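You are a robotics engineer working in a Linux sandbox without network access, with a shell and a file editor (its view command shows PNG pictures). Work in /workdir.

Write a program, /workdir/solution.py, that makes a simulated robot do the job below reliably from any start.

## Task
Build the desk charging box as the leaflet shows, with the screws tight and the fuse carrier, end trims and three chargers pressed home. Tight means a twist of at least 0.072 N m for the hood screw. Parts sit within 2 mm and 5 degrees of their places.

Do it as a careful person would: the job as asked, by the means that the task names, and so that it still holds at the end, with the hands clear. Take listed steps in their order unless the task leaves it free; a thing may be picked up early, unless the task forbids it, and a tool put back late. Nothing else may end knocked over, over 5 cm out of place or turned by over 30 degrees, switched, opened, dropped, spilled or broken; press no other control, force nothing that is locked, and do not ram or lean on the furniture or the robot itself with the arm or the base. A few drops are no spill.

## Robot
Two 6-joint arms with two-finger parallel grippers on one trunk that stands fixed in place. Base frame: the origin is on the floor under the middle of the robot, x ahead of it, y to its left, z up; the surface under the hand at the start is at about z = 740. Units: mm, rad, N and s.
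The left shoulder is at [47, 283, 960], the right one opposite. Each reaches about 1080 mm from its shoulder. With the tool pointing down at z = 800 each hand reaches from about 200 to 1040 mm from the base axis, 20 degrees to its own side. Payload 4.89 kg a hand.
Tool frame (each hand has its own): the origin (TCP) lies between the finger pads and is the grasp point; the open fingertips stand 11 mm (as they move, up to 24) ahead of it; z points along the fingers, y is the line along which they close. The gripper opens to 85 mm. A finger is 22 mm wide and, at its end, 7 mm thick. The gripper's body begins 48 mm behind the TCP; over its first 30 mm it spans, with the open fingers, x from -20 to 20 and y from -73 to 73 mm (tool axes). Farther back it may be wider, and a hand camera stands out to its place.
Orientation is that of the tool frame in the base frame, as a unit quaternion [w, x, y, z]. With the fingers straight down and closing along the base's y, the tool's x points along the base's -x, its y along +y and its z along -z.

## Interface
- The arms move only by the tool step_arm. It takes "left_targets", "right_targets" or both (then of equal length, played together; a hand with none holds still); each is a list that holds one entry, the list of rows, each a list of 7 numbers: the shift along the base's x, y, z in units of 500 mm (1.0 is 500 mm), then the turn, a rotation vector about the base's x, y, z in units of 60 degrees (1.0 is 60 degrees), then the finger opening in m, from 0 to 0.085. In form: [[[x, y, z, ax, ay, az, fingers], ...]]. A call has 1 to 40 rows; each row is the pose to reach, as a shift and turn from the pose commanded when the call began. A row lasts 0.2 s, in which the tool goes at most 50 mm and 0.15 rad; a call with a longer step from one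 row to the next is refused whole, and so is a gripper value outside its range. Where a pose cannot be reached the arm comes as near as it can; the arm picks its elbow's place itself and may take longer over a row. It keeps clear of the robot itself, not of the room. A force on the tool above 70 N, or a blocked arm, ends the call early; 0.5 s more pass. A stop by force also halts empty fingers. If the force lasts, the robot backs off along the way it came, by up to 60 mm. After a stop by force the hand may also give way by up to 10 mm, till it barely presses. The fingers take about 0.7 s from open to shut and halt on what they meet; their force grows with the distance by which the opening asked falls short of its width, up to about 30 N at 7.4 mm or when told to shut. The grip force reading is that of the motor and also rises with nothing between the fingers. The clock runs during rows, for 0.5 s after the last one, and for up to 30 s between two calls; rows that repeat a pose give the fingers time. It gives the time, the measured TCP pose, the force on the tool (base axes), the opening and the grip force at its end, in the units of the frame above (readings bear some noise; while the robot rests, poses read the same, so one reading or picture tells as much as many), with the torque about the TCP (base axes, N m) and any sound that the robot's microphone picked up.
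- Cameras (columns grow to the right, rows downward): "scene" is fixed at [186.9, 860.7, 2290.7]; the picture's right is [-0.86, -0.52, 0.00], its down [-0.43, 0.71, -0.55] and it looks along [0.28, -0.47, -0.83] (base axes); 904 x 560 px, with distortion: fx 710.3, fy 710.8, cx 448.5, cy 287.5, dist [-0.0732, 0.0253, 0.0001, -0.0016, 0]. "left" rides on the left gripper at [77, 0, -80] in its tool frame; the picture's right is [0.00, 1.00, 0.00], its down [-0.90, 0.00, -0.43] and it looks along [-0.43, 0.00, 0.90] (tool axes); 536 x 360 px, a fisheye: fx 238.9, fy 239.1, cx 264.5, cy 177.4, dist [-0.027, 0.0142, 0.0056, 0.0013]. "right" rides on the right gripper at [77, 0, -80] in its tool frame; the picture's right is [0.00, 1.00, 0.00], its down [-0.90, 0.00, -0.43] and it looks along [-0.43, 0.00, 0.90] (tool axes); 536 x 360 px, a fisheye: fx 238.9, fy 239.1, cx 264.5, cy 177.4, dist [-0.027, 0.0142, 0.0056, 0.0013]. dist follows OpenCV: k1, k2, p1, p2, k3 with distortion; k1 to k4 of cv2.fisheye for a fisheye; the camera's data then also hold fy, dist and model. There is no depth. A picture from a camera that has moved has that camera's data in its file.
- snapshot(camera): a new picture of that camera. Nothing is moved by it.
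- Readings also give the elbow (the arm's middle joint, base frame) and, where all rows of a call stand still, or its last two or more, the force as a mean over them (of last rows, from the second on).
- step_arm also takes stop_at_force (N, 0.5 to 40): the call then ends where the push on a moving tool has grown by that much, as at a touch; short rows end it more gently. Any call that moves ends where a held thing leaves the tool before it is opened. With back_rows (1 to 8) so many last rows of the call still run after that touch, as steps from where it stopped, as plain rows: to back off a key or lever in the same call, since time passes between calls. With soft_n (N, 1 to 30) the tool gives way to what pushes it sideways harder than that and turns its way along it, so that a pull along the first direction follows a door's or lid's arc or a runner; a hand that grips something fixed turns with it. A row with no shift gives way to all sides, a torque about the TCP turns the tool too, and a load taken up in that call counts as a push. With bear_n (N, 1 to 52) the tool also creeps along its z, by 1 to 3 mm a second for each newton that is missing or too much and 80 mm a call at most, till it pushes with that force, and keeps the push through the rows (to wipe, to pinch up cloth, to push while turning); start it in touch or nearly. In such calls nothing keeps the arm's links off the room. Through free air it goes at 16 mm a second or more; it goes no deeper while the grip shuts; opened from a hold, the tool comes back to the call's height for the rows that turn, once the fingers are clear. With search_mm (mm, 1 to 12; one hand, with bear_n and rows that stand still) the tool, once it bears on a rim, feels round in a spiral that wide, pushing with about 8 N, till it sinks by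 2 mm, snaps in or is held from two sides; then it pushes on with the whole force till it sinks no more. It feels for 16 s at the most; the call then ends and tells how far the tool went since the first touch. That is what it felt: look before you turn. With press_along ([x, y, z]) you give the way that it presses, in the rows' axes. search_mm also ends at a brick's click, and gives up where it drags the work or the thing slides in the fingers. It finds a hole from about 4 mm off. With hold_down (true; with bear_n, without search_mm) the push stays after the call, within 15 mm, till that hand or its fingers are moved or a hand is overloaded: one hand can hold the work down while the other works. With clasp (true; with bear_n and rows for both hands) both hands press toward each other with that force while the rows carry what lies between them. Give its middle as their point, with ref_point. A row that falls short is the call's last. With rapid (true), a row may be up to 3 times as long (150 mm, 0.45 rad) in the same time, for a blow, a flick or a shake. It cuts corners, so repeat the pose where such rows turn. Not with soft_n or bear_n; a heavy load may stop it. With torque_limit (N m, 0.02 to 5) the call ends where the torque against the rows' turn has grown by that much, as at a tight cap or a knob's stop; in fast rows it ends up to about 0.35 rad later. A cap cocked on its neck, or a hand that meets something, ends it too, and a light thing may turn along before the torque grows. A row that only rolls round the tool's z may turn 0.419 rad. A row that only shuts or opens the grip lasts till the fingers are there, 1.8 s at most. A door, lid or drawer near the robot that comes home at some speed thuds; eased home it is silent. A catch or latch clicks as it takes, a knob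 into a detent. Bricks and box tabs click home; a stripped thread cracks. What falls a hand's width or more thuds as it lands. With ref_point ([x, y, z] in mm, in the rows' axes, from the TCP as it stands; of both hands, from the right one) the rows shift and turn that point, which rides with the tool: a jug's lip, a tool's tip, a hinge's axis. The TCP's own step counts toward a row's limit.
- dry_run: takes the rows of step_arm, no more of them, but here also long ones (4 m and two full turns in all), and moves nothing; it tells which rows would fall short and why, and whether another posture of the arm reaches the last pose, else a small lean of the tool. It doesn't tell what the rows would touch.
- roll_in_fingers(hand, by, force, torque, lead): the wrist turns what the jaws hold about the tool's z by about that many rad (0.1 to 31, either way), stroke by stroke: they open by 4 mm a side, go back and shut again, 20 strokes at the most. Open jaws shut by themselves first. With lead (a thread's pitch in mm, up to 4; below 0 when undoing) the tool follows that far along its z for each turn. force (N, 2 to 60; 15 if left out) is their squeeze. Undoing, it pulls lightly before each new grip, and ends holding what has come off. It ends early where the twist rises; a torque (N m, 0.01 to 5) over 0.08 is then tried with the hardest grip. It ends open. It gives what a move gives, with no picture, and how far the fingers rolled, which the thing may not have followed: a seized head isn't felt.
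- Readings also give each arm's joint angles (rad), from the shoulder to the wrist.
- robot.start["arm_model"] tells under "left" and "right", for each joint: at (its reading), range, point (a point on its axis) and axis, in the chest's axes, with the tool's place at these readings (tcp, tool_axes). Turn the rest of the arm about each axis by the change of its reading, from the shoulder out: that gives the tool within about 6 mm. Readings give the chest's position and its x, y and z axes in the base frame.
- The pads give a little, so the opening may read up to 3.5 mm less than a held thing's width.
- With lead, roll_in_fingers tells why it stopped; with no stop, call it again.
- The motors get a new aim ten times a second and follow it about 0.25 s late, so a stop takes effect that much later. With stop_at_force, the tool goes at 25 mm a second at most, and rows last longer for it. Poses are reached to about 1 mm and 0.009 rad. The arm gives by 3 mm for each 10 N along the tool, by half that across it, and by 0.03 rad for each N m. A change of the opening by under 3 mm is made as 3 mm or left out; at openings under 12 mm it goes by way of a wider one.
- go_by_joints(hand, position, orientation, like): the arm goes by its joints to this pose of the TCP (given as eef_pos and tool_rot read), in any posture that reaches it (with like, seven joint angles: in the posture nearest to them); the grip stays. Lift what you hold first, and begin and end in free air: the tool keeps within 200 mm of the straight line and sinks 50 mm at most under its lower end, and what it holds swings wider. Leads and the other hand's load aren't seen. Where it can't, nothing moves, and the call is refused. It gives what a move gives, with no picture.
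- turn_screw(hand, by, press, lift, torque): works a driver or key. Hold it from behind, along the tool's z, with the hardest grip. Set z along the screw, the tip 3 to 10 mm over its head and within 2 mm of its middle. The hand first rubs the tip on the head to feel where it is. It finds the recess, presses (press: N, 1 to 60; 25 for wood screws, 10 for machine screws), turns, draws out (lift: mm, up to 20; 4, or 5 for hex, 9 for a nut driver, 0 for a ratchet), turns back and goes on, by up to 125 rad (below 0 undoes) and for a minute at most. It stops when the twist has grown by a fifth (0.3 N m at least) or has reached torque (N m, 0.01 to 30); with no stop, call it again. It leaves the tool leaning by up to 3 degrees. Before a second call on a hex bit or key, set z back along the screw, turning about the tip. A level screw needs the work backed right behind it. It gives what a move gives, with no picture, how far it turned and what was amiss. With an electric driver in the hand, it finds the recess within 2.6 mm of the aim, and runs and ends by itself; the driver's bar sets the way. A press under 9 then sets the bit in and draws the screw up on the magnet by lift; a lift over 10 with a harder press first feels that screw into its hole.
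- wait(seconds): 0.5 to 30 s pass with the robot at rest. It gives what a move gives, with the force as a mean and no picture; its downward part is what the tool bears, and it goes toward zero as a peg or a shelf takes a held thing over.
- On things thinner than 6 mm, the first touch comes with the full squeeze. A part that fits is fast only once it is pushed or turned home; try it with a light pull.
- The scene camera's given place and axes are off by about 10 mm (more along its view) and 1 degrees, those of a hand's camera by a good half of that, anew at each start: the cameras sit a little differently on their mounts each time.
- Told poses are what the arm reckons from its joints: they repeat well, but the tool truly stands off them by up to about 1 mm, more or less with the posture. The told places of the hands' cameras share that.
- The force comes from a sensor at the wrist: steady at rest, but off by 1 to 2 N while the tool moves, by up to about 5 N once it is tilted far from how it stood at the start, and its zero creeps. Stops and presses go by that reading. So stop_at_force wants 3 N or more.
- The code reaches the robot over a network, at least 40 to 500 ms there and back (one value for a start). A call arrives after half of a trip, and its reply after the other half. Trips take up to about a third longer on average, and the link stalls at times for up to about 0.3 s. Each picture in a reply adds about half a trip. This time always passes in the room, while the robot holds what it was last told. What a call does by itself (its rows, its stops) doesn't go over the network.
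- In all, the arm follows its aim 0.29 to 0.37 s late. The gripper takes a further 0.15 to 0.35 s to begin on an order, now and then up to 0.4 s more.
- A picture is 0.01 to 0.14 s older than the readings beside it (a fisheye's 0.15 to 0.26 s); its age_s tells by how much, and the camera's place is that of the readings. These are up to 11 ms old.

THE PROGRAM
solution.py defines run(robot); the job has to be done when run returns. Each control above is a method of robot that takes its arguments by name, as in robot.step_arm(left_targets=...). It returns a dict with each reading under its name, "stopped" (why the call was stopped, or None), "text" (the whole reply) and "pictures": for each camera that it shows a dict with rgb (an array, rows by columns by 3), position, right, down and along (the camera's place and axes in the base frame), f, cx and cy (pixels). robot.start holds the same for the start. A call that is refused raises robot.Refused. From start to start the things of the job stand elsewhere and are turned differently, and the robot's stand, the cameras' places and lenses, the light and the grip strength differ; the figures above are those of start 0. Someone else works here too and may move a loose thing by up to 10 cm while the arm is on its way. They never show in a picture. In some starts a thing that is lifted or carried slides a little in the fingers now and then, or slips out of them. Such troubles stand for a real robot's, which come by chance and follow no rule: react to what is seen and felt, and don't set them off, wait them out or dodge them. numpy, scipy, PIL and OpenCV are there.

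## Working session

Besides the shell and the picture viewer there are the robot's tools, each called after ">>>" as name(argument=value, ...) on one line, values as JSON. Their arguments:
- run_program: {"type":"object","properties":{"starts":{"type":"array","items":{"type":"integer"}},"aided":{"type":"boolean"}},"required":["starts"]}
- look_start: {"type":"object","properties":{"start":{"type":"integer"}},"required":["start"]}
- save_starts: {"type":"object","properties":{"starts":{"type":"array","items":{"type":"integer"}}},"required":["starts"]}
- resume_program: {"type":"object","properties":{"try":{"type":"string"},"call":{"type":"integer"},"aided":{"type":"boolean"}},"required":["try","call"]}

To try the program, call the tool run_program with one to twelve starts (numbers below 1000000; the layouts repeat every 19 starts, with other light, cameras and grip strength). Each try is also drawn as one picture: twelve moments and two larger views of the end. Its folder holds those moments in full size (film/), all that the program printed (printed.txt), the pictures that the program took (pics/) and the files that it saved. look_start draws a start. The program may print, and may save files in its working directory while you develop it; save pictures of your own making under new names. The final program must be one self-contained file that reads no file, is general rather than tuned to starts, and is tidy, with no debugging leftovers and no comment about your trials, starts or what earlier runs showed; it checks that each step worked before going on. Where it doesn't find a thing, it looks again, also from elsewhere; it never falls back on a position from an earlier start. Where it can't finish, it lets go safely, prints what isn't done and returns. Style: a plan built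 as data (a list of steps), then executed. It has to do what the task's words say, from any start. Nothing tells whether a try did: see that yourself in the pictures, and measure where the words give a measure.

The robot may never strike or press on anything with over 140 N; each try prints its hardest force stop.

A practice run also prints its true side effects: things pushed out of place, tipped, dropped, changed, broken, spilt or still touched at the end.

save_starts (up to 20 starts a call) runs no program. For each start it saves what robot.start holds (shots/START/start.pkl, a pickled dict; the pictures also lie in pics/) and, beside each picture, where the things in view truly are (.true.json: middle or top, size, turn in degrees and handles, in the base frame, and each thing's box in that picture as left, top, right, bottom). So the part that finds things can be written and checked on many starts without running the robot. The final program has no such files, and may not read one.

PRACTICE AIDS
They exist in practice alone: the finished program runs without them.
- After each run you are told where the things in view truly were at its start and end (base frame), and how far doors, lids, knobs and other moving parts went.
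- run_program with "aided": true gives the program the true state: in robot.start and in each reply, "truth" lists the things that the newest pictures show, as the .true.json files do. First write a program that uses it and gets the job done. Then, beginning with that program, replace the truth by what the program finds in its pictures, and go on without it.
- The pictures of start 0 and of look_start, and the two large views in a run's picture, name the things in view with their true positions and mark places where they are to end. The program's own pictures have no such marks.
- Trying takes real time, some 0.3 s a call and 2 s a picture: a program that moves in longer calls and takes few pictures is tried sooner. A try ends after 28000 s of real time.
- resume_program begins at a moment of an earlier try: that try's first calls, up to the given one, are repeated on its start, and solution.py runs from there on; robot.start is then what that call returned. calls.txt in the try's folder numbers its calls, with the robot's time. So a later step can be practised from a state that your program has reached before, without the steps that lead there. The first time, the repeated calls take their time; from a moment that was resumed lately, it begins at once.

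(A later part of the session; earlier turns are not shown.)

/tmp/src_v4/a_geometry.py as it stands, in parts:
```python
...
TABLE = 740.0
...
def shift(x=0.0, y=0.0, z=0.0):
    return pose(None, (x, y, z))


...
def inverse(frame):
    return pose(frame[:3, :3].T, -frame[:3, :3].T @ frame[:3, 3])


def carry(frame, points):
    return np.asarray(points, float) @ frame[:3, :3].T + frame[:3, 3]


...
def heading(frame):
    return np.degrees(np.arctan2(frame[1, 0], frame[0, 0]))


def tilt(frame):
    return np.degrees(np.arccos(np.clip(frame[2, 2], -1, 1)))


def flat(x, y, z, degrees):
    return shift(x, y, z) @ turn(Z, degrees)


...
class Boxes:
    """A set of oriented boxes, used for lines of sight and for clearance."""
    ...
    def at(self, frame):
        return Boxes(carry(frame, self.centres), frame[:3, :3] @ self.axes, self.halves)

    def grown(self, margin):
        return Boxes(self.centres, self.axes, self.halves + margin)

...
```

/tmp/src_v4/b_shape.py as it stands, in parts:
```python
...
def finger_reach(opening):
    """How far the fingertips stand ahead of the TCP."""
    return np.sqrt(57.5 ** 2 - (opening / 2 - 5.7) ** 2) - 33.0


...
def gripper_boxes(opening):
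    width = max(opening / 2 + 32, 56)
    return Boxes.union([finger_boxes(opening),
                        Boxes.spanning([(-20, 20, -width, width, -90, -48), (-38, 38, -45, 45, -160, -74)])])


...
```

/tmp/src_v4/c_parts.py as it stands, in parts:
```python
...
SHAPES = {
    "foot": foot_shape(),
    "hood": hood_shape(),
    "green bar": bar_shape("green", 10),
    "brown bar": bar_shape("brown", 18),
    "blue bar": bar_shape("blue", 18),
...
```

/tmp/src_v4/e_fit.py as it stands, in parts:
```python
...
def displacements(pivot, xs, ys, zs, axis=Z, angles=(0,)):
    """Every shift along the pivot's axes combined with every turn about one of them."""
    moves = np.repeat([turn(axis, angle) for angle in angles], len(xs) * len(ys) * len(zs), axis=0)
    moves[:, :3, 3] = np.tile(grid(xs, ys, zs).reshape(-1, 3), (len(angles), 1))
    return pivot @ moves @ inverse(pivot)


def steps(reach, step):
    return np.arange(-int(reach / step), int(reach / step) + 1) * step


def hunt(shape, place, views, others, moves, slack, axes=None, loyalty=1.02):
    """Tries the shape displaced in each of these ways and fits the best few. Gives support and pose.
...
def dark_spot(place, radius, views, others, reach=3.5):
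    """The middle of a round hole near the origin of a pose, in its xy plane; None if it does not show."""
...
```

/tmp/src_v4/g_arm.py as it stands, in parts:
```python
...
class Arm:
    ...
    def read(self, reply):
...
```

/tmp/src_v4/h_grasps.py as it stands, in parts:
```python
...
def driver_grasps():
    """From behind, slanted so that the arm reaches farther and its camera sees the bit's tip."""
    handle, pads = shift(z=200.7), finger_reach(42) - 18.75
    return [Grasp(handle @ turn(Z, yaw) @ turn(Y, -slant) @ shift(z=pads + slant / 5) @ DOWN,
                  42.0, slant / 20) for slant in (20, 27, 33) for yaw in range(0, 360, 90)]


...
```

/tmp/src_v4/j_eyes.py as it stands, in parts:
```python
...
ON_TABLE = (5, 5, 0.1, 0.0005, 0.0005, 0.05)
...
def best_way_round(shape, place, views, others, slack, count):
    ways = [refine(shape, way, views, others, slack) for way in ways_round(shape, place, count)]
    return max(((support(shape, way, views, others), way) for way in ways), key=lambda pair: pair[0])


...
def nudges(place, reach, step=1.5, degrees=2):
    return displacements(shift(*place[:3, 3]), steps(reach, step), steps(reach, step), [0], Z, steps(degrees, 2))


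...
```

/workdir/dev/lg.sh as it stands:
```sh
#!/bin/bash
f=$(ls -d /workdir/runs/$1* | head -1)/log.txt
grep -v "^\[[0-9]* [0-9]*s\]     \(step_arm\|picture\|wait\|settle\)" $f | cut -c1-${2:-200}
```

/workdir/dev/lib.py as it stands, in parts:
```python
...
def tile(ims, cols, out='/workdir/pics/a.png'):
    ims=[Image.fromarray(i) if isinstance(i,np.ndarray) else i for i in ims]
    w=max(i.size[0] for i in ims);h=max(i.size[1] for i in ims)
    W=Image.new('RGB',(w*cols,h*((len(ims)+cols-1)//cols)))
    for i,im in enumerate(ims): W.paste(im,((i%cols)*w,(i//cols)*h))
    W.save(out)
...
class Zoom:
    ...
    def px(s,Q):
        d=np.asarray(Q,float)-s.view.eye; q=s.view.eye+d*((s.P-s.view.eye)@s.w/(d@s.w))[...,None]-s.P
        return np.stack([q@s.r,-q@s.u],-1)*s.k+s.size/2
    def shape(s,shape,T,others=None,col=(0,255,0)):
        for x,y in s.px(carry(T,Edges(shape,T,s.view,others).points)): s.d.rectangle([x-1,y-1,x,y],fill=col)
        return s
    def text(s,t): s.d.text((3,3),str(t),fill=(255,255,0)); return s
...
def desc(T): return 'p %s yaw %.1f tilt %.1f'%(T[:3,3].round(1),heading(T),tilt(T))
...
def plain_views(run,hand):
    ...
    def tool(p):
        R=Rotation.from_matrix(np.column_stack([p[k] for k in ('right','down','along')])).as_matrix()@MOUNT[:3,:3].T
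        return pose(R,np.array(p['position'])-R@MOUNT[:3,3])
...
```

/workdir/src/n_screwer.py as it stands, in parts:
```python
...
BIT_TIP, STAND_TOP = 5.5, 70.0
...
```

View /workdir/pics/a.png

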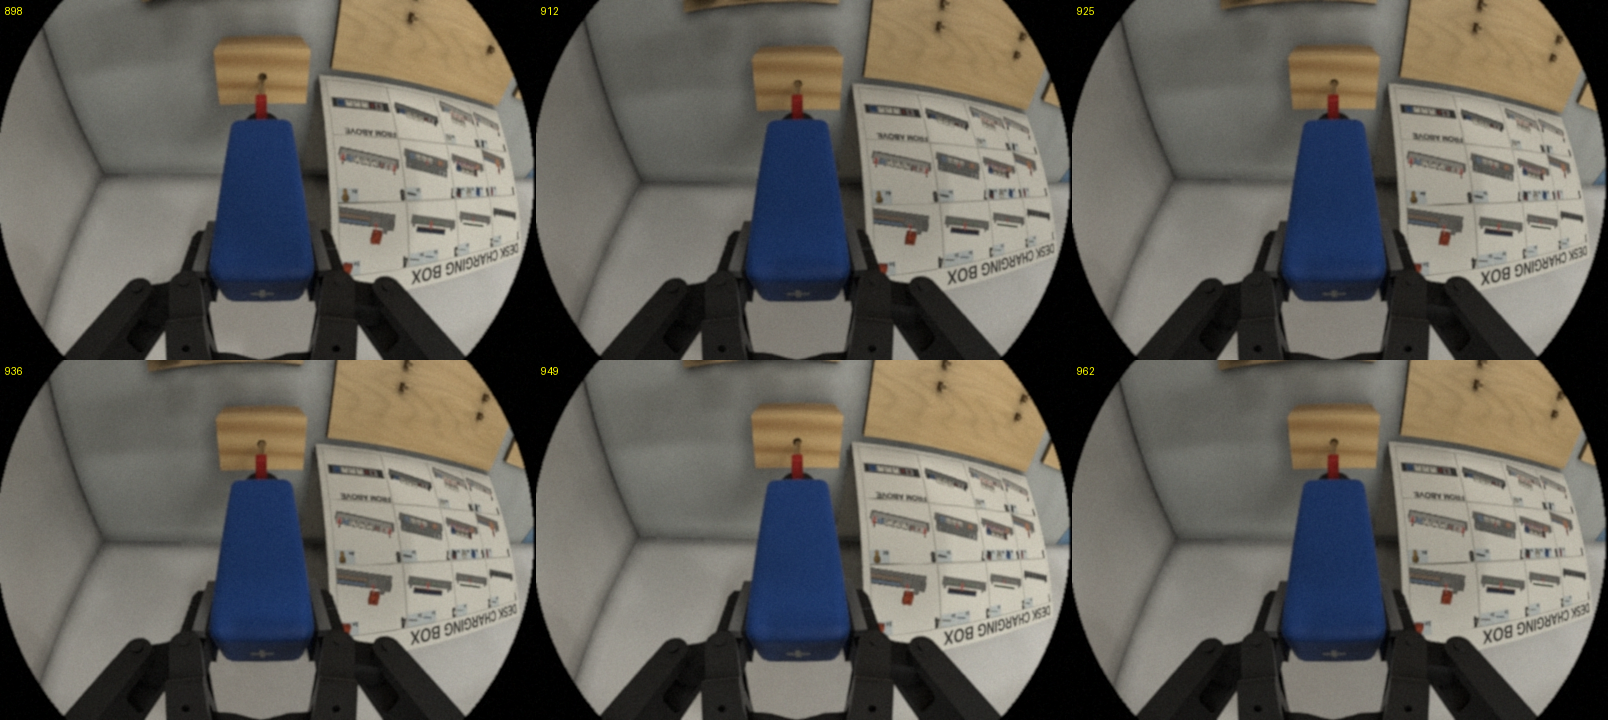

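```bash
cd /workdir; cat > /tmp/st2.py <<'E'
exec(open('/workdir/dev/lib.py').read())
R=plain_views('048_start161','right')
V=[R(974),R(976)]
st=SHAPES['stand']; dr=SHAPES['driver']
best=max((hunt(st,flat(x,y,TABLE,0),V,Boxes(),nudges(flat(x,y,TABLE,0),15),ON_TABLE) for x in (900,920,940) for y in (-370,-355)),key=lambda p:p[0])
print('stand after',best[0],desc(best[1])); S=best[1]
s,D=best_way_round(dr,S,V,st.boxes.at(S),(5,5,2,0.02,0.02,0.5),8); print('driver after',s,desc(D))
ims=[]
for n in (898,912,925,936,949,962):
    v=R(n); v.screens=gripper_boxes(42).grown(.7).at(v.tool)
    bb=None
    for g in driver_grasps():
        place=v.tool@inverse(g.tool); pads=v.tool@shift(z=finger_reach(42)-10)
        if abs(heading(place)-heading(D)+180)%360-180>40 or abs((heading(place)-heading(D)+180)%360-180)>40: continue
        moves = displacements(pads, steps(6, 2), [0], steps(12, 1.5) + 3, Y, steps(6, 1.5))
        r=hunt(dr, place, [v], None, moves, (4, 2, 4, 0.03, 0.1, 0.03), v.tool)
        r=hunt(dr, r[1], [v], None, moves, (4, 2, 4, 0.03, 0.1, 0.03), v.tool)
        if bb is None or r[0]>bb[0]: bb=r
    P=bb[1]; carried=dr.boxes.at(P).grown(.5)
    s,T=hunt(st,S,[v],carried,nudges(S,9),ON_TABLE)
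    spot=dark_spot(T@shift(z=70),4.0,[v],carried)
    print(n,'drv %.2f'%bb[0],'tip',carry(P,BIT_TIP*Z).round(1),'t%.1f'%tilt(P),'stand %.2f'%s,T[:2,3].round(1),'spot',None if spot is None else spot.round(1))
    z=Zoom(v,carry(T,70*Z),22,380,up=-X); z.shape(dr,P,None,(255,0,0)); z.shape(st,T,carried)
    x,y=z.px(carry(P,BIT_TIP*Z)); z.d.ellipse([x-3,y-3,x+3,y+3],outline=(255,0,255))
    if spot is not None: x,y=z.px(spot); z.d.ellipse([x-3,y-3,x+3,y+3],outline=(0,255,255))
    ims.append(z.text(n).im)
tile(ims,3)
E
python3 /tmp/st2.py; for s in $(seq 129 140); do dev/lg.sh 045_start$s 200 | awk '/STEP stow/{on=1} /STEP fit trim/{on=0} on' | grep -E "hole|touch|jigg|stand|examine driver" | cut -d']' -f2- | tr '\n' '|' | sed 's/  */ /g' | cut -c1-230; echo; done
```

```text
stand after 0.5155745828886779 p [ 911.  -358.6  740. ] yaw 1.9 tilt 0.0
driver after 0.7046418581787609 p [ 910.7 -358.7  740.9] yaw 2.4 tilt 1.2
898 drv 0.61 tip [ 918.3 -359.   817.2] t1.1 stand 0.70 [ 915.3 -358.7] spot [ 914.7 -358.1  810. ]
912 drv 0.59 tip [ 906.  -359.   827.5] t3.0 stand 0.67 [ 915.3 -359. ] spot None
925 drv 0.53 tip [ 916.  -359.7  822.5] t0.4 stand 0.73 [ 915.2 -358.9] spot None
936 drv 0.61 tip [ 905.8 -358.5  828.1] t3.2 stand 0.70 [ 915.3 -359. ] spot None
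949 drv 0.59 tip [ 908.9 -358.1  826.6] t2.2 stand 0.70 [ 915.4 -358.9] spot [ 914.4 -359.3  810. ]
962 drv 0.51 tip [ 917.3 -359.7  821.1] t1.1 stand 0.70 [ 915.2 -359. ] spot None
 stand 0.83 [-0.24 -0.03 -0. ] [-0. -0. -0.]| hole [-1. 0.3 -0. ]| touch [0.4 0.4 0.7] [ 0.7 -1.2 -1.4]| examine driver 0.68 [ 904.4 -486.9 740.6] y18.7 t0.2|

 stand 0.71 [ 0.71 -0.21 0. ] [ 0. 0. -0.]| hole [-0.6 0.3 -0. ]| touch [-0.2 0.3 53.8] [-1.6 0. -3.3]| jiggled [0.3 0.2 0.5] [-1.2 -1.4 -1.7]| examine driver 0.65 [ 967.1 -227. 740.5] y-12.8 t0.2|

 stand 0.72 [ 0.13 -0.02 -0.01] [0. 0. 0.]| hole [-0.2 -0.2 -0. ]| touch [-0.4 0.4 -0. ] [ 0.8 0.8 -0.3]| examine driver 0.54 [ 972.1 -300.3 740. ] y-13.3 t0.2|

 stand 0.80 [-0.54 -0.13 -0.01] [-0. -0. 0.1]| hole [-0.7 0.7 -0. ]| touch [-0.1 0. 0.4] [-0.4 0.2 -2. ]| examine driver 0.60 [ 972.2 -301.5 740.4] y4.6 t0.1|

 stand 0.75 [-0.2 -0.51 -0. ] [-0. -0. -0.]| hole [-0.4 0.4 -0. ]| touch [0.1 0. 0.1] [-0.4 -0.3 -0.8]| examine driver 0.61 [ 932.6 -313.3 740.1] y-0.5 t0.2|

 stand 0.78 [ 0.68 0.79 -0.01] [-0. 0. 0.]| hole [-0.5 0.8 -0. ]| touch [ 0.6 -0.5 53.1] [ 0.5 -0.1 -2.5]| jiggled [-0.2 -0.7 -0.4] [ 0.2 0.3 -1.4]| examine driver 0.64 [ 849.9 -360.6 739.6] y-6.3 t0.2|

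 stand 0.79 [-0.27 0.71 -0.01] [-0. 0. -0.3]| hole [-0.8 0.3 -0. ]| touch [-0.1 -0. -0.6] [ 2.3 -0.8 -1.3]| examine driver 0.73 [ 887.4 -295.5 739.4] y-6.1 t0.2|

 stand 0.80 [-0.07 0.07 -0.01] [-0. -0. -0.1]| hole [-0.4 0.6 -0. ]| touch [-0.3 0.1 0.4] [ 1.8 0. -3.1]| examine driver 0.59 [ 914.3 -425.1 740.4] y-0.4 t0.1|

 stand 0.83 [-0.33 -0.37 0. ] [ 0. -0. 0.]| hole [-0.7 0.1 -0. ]| touch [-0.2 0.6 -0. ] [ 0.4 0.9 -1.1]| examine driver 0.70 [ 959.6 -372.8 740. ] y23.8 t0.4|

 stand 0.83 [ 0.1 0.38 -0. ] [-0. -0. -0.]| hole [-0.9 0.2 -0. ]| touch [-0.2 -0.2 3.7] [ 1. -0.3 -1.5]| examine driver 0.53 [ 868.1 -212.1 743.7] y15.3 t0.1|

 stand 0.74 [-0.22 0.11 -0.01] [0. 0. 0.1]| hole [-1.2 0.9 -0. ]| touch [-0.3 -0.6 -0. ] [ 0.4 -0.3 -1.2]| examine driver 0.67 [ 867. -339.9 740. ] y-13.8 t0.3|

 stand 0.85 [ 0.06 -0.19 -0. ] [-0. 0. -0.2]| hole [-0.8 1. -0. ]| touch [-0.4 -0.7 0.9] [ 0.7 -1.3 -2.4]| examine driver 0.67 [ 893.6 -434.3 740.9] y-2.1 t0.3|
```

View /workdir/pics/a.png

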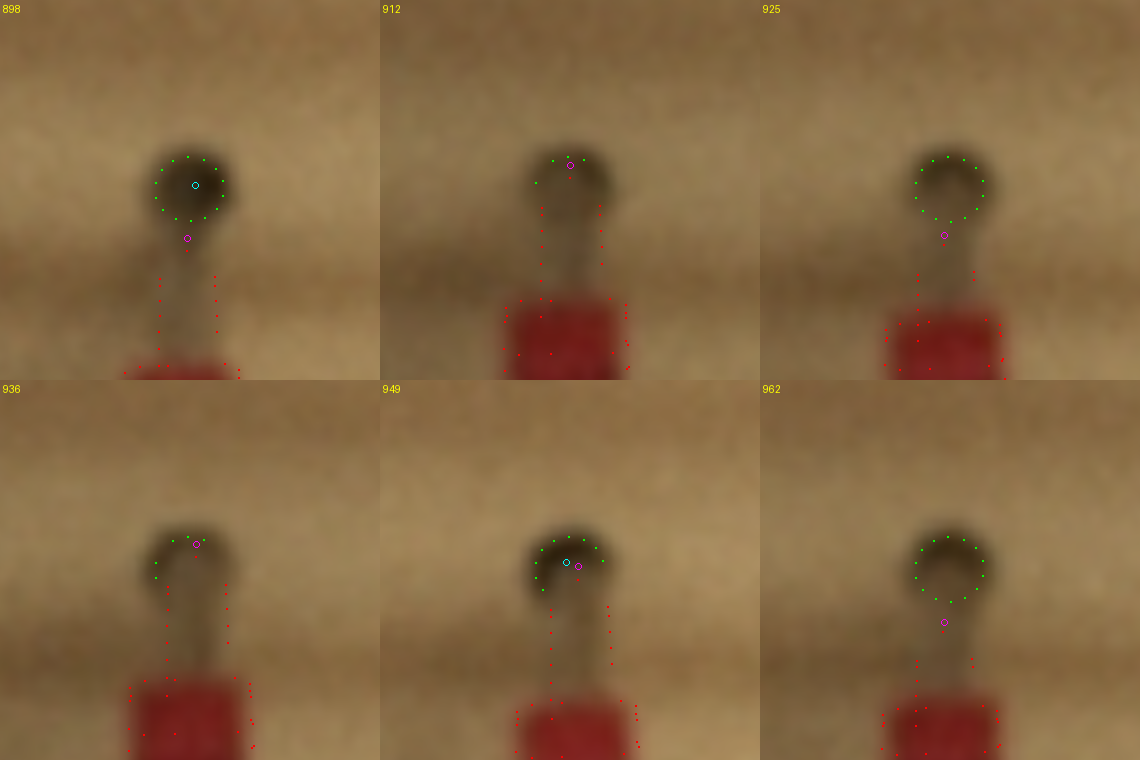

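```bash
cd /workdir && cmp solution.py dev/final_v3.py && echo same && wc -l solution.py && python3 -m py_compile solution.py && echo compiles && grep -nE "open\(|pickle|np\.load|imread|imwrite|truth|\blog\(|start [0-9]|TODO|debug|earlier run|trial" solution.py | head -30; grep -nE "^(import|from) " solution.py; ls -d */ | head -30
```

```text
same
3032 solution.py
compiles
518:    trials = grid(np.arange(-18, 18.1, 1.5), np.arange(-18, 18.1, 1.5), np.arange(-24, 24.1, 2)).reshape(-1, 3)
519:    pixels = lens.project(points[::3] - trials[:, None])
522:    error, swell = shift(*trials[votes.sum(1).argmax()]), 0.0
544:# Ranges of log(red / green), log(green / blue) and brightness, with the table's grey as the unit.
564:    logs = np.log(colours + 0.04)
796:    trials = []
798:        if len(trials) < 3 and all(max(gap(moves[index] @ place, other)) > 3 for other in trials):
799:            trials.append(moves[index] @ place)
800:    trials = [refine(shape, trial, views, others, slack, axes, (3, 2, 1.5)) for trial in [place, *trials]]
801:    scores = [support(shape, trial, views, others) for trial in trials]
803:    return scores[best], trials[best]
889:    trials = []
902:        trials.append((score.max(), moved(place, offsets[score.argmax()])))
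903:    trials.sort(key=lambda trial: -trial[0])
904:    places = [refine(shape, place, views, others, reaches=(5, 3), stride=2) for _, place in trials[:8]]
932:    yellow = np.log(colours[..., :2].mean(2) / colours[..., 2])
1006:    trials = [fit_screw(shift(*point) @ attitude @ shift(z=-10), seen, (8, 8, 4, 0.5, 0.5, 1), blurs=(1.5, 0.6))
1008:    place = max(trials, key=lambda trial: trial[0])[1]
1034:    tints = np.diff(np.log(colours))
1632:        trials = []
1645:            trials.append((cost + min(self.troubles, 2) * self.rng.random(), tool, joints))
1646:        for _, tool, joints in sorted(trials, key=lambda trial: trial[0]):
1713:    trials = [(moved(level, sink * Z), LYING) for sink in sinks if abs(sink) < 1.6]
1714:    for trial, slack in [*trials, (level, (5, 5, 5, 1e-4, 1e-4, 0.5))]:
1715:        trial = refine(shape, trial, views, others, slack, reaches=(3, 2, 1.5))
1716:        if support(shape, trial, views, others) > 0.92 * score:
1717:            return support(shape, trial, views, others), trial
1736:    core, trials = shape.middle + np.outer(steps(120, 20), X), [(0.0, place)]
1745:            trials.append((score, way))
1746:    score, place = max(trials, key=lambda pair: pair[0])
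5:import collections
6:import contextlib
7:import functools
8:import itertools
9:from dataclasses import dataclass, field
11:import cv2
12:import numpy as np
13:from scipy import ndimage
14:from scipy.spatial.transform import Rotation
__pycache__/
dev/
pics/
runs/
shots/
src/
start0/
```

```bash
cd /workdir && tail -n 120 solution.py
```

```text
        ways = [self.driver_home @ turn(Z, yaw) for yaw in (0, 10, -10, 20, -20)]
        home = next((way for height in (depth + 20, depth + 12) for way in ways
                     if arm.solve(moved(stand.place @ way @ arm.grip, height * Z)) is not None), ways[0])
        self.go(arm, moved(stand.place @ home @ arm.grip, (depth + 12) * Z))
        views, carried = self.look_past(arm)
        score, place = hunt(stand.shape, stand.place, views, Boxes.union([self.screens(stand), carried]),
                            nudges(stand.place, 9), ON_TABLE)
        if score < 0.6 * trusted("stand"):
            stand.doubtful = True
            raise Trouble("the stand does not show where it was")
        stand.place = place
        hole = self.find_hole(stand.place @ shift(z=STAND_TOP), 4.0, views, carried)
        goal = hole @ shift(z=-STAND_TOP) @ home @ arm.grip
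        arm.settle(moved(goal, (depth + 4) * Z))
        arm.feel(moved(goal, -4 * Z), pace=3)
        for radius in (1.5, 2.5):
            if arm.above(goal) > 6:
                self.jiggle(arm, radius)
                arm.feel(moved(arm.tool, -(arm.above(goal) + 4) * Z), pace=3)
        if arm.above(goal) > 6:
            arm.slide(moved(goal, (depth + 12) * Z), pace=10)
            raise Trouble("the driver does not go into its stand")
        self.let_go(arm, 7.0)
        self.locate(driver)


# ---------------------------------------------------------------- the plan

@dataclass(frozen=True)
class Step:
    action: str
    kind: str = ""
    seat: tuple = None      # the part's place in the foot's frame
    depth: float = 0.0      # how far the part goes in on its way to the seat
    mate: str = ""          # the part that takes it, if that is not the foot
    push_fit: bool = False

    def __str__(self):
        return f"{self.action.replace('_', ' ')} {self.kind}".strip()


def pushed_home(kind, seat, depth, mate):
    return [Step(action, kind, seat, depth, mate, True) for action in ("fit", "press")]


SCREW_SEATS = [(x, 15 * side, HOOD_TOP - SCREW_HOME) for x in POSTS for side in SIDES]
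PLAN = [
    Step("survey"),
    *[Step(action, colour + " bar", (BAR_MIDDLE, lane, FLOOR), 7)
      for colour, lane in LANES.items() for action in ("fit", "press")],
    Step("fit", "fuse block", (FUSE_BAY, 0, FLOOR), 7),
    *pushed_home("fuse carrier", (FUSE_BAY, 0, 21.7), 12.3, "fuse block"),
    *[Step("fit", kind, (x, 0, FLOOR), 20) for kind, x in zip(("switch", "socket", "socket", "socket", "usb"), BAYS)],
    Step("fit", "hood", (9.3, 0, FLOOR), 45),
    *[Step("start", "screw", seat) for seat in SCREW_SEATS],
    *[Step("tighten", "screw", seat) for seat in SCREW_SEATS],
    Step("stow_driver"),
    *[step for x in POSTS for step in pushed_home("trim", (x, 0, HOOD_TOP), 7, "hood")],
    *[step for x in BAYS[1:4] for step in pushed_home("charger", (x, 0, 29), 20, "socket")],
]
TRIES = 10


class Builder(Screwer):
    """Works through the plan, always at the first step that is not done."""

    def is_done(self, step):
        if step.action == "survey":
            return self.surveyed
        if step.action == "stow_driver":
            return self.driver_stowed()
        thing = self.seated(step)
        return thing is not None and (thing.fast or step.action in ("fit", "start"))

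    def recover(self):
        """Gets the hands out of the work, and finds what has gone astray."""
        reply = self.robot.wait(seconds=0.5)
        for arm in self.arms:
            arm.read(reply)
            with contextlib.suppress(Trouble):
                arm.check_fingers()
            low = Boxes.union([hand_boxes(arm.opening), arm.load()]).at(arm.tool).bottom()
            if low < CLEAR_HEIGHT + 10:
                self.lift(arm, CLEAR_HEIGHT + 20 - low)
        for thing in self.lying() + [thing for thing in self.things if thing.lost] if self.surveyed else ():
            small_and_loose = thing.kind in PARTS and thing.seat is None and thing.shape.radius < 50
            if thing.lost or (thing.doubtful and small_and_loose):
                self.locate(thing)

    def build(self, plan):
        """Gives the steps that could not be done."""
        failures, shaken = collections.Counter(), False
        while left := [step for step in plan if not self.is_done(step)]:
            step = left[0]
            self.troubles = failures[step]
            if self.troubles == TRIES:
                break
            try:
                if shaken:
                    self.recover()
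                shaken = False
                getattr(self, step.action)(step)
            except (Trouble, ValueError, self.robot.Refused) as trouble:
                print(f"{step}: {trouble}")
                failures[step], shaken = failures[step] + 1, True
        return left

    def finish(self):
        """Lets go of whatever is still held and takes the hands out of the way."""
        last = [functools.partial(action, arm) for action in (self.put_down, self.park) for arm in self.arms]
        for action in (self.free_hands, self.free_hands, *last):
            with contextlib.suppress(Trouble, ValueError, self.robot.Refused):
                action()


def run(robot):
    builder = Builder(robot)
    left = builder.build(PLAN)
    builder.finish()
    print("Not done: " + ", ".join(map(str, left)) if left else "The charging box is built.")
```

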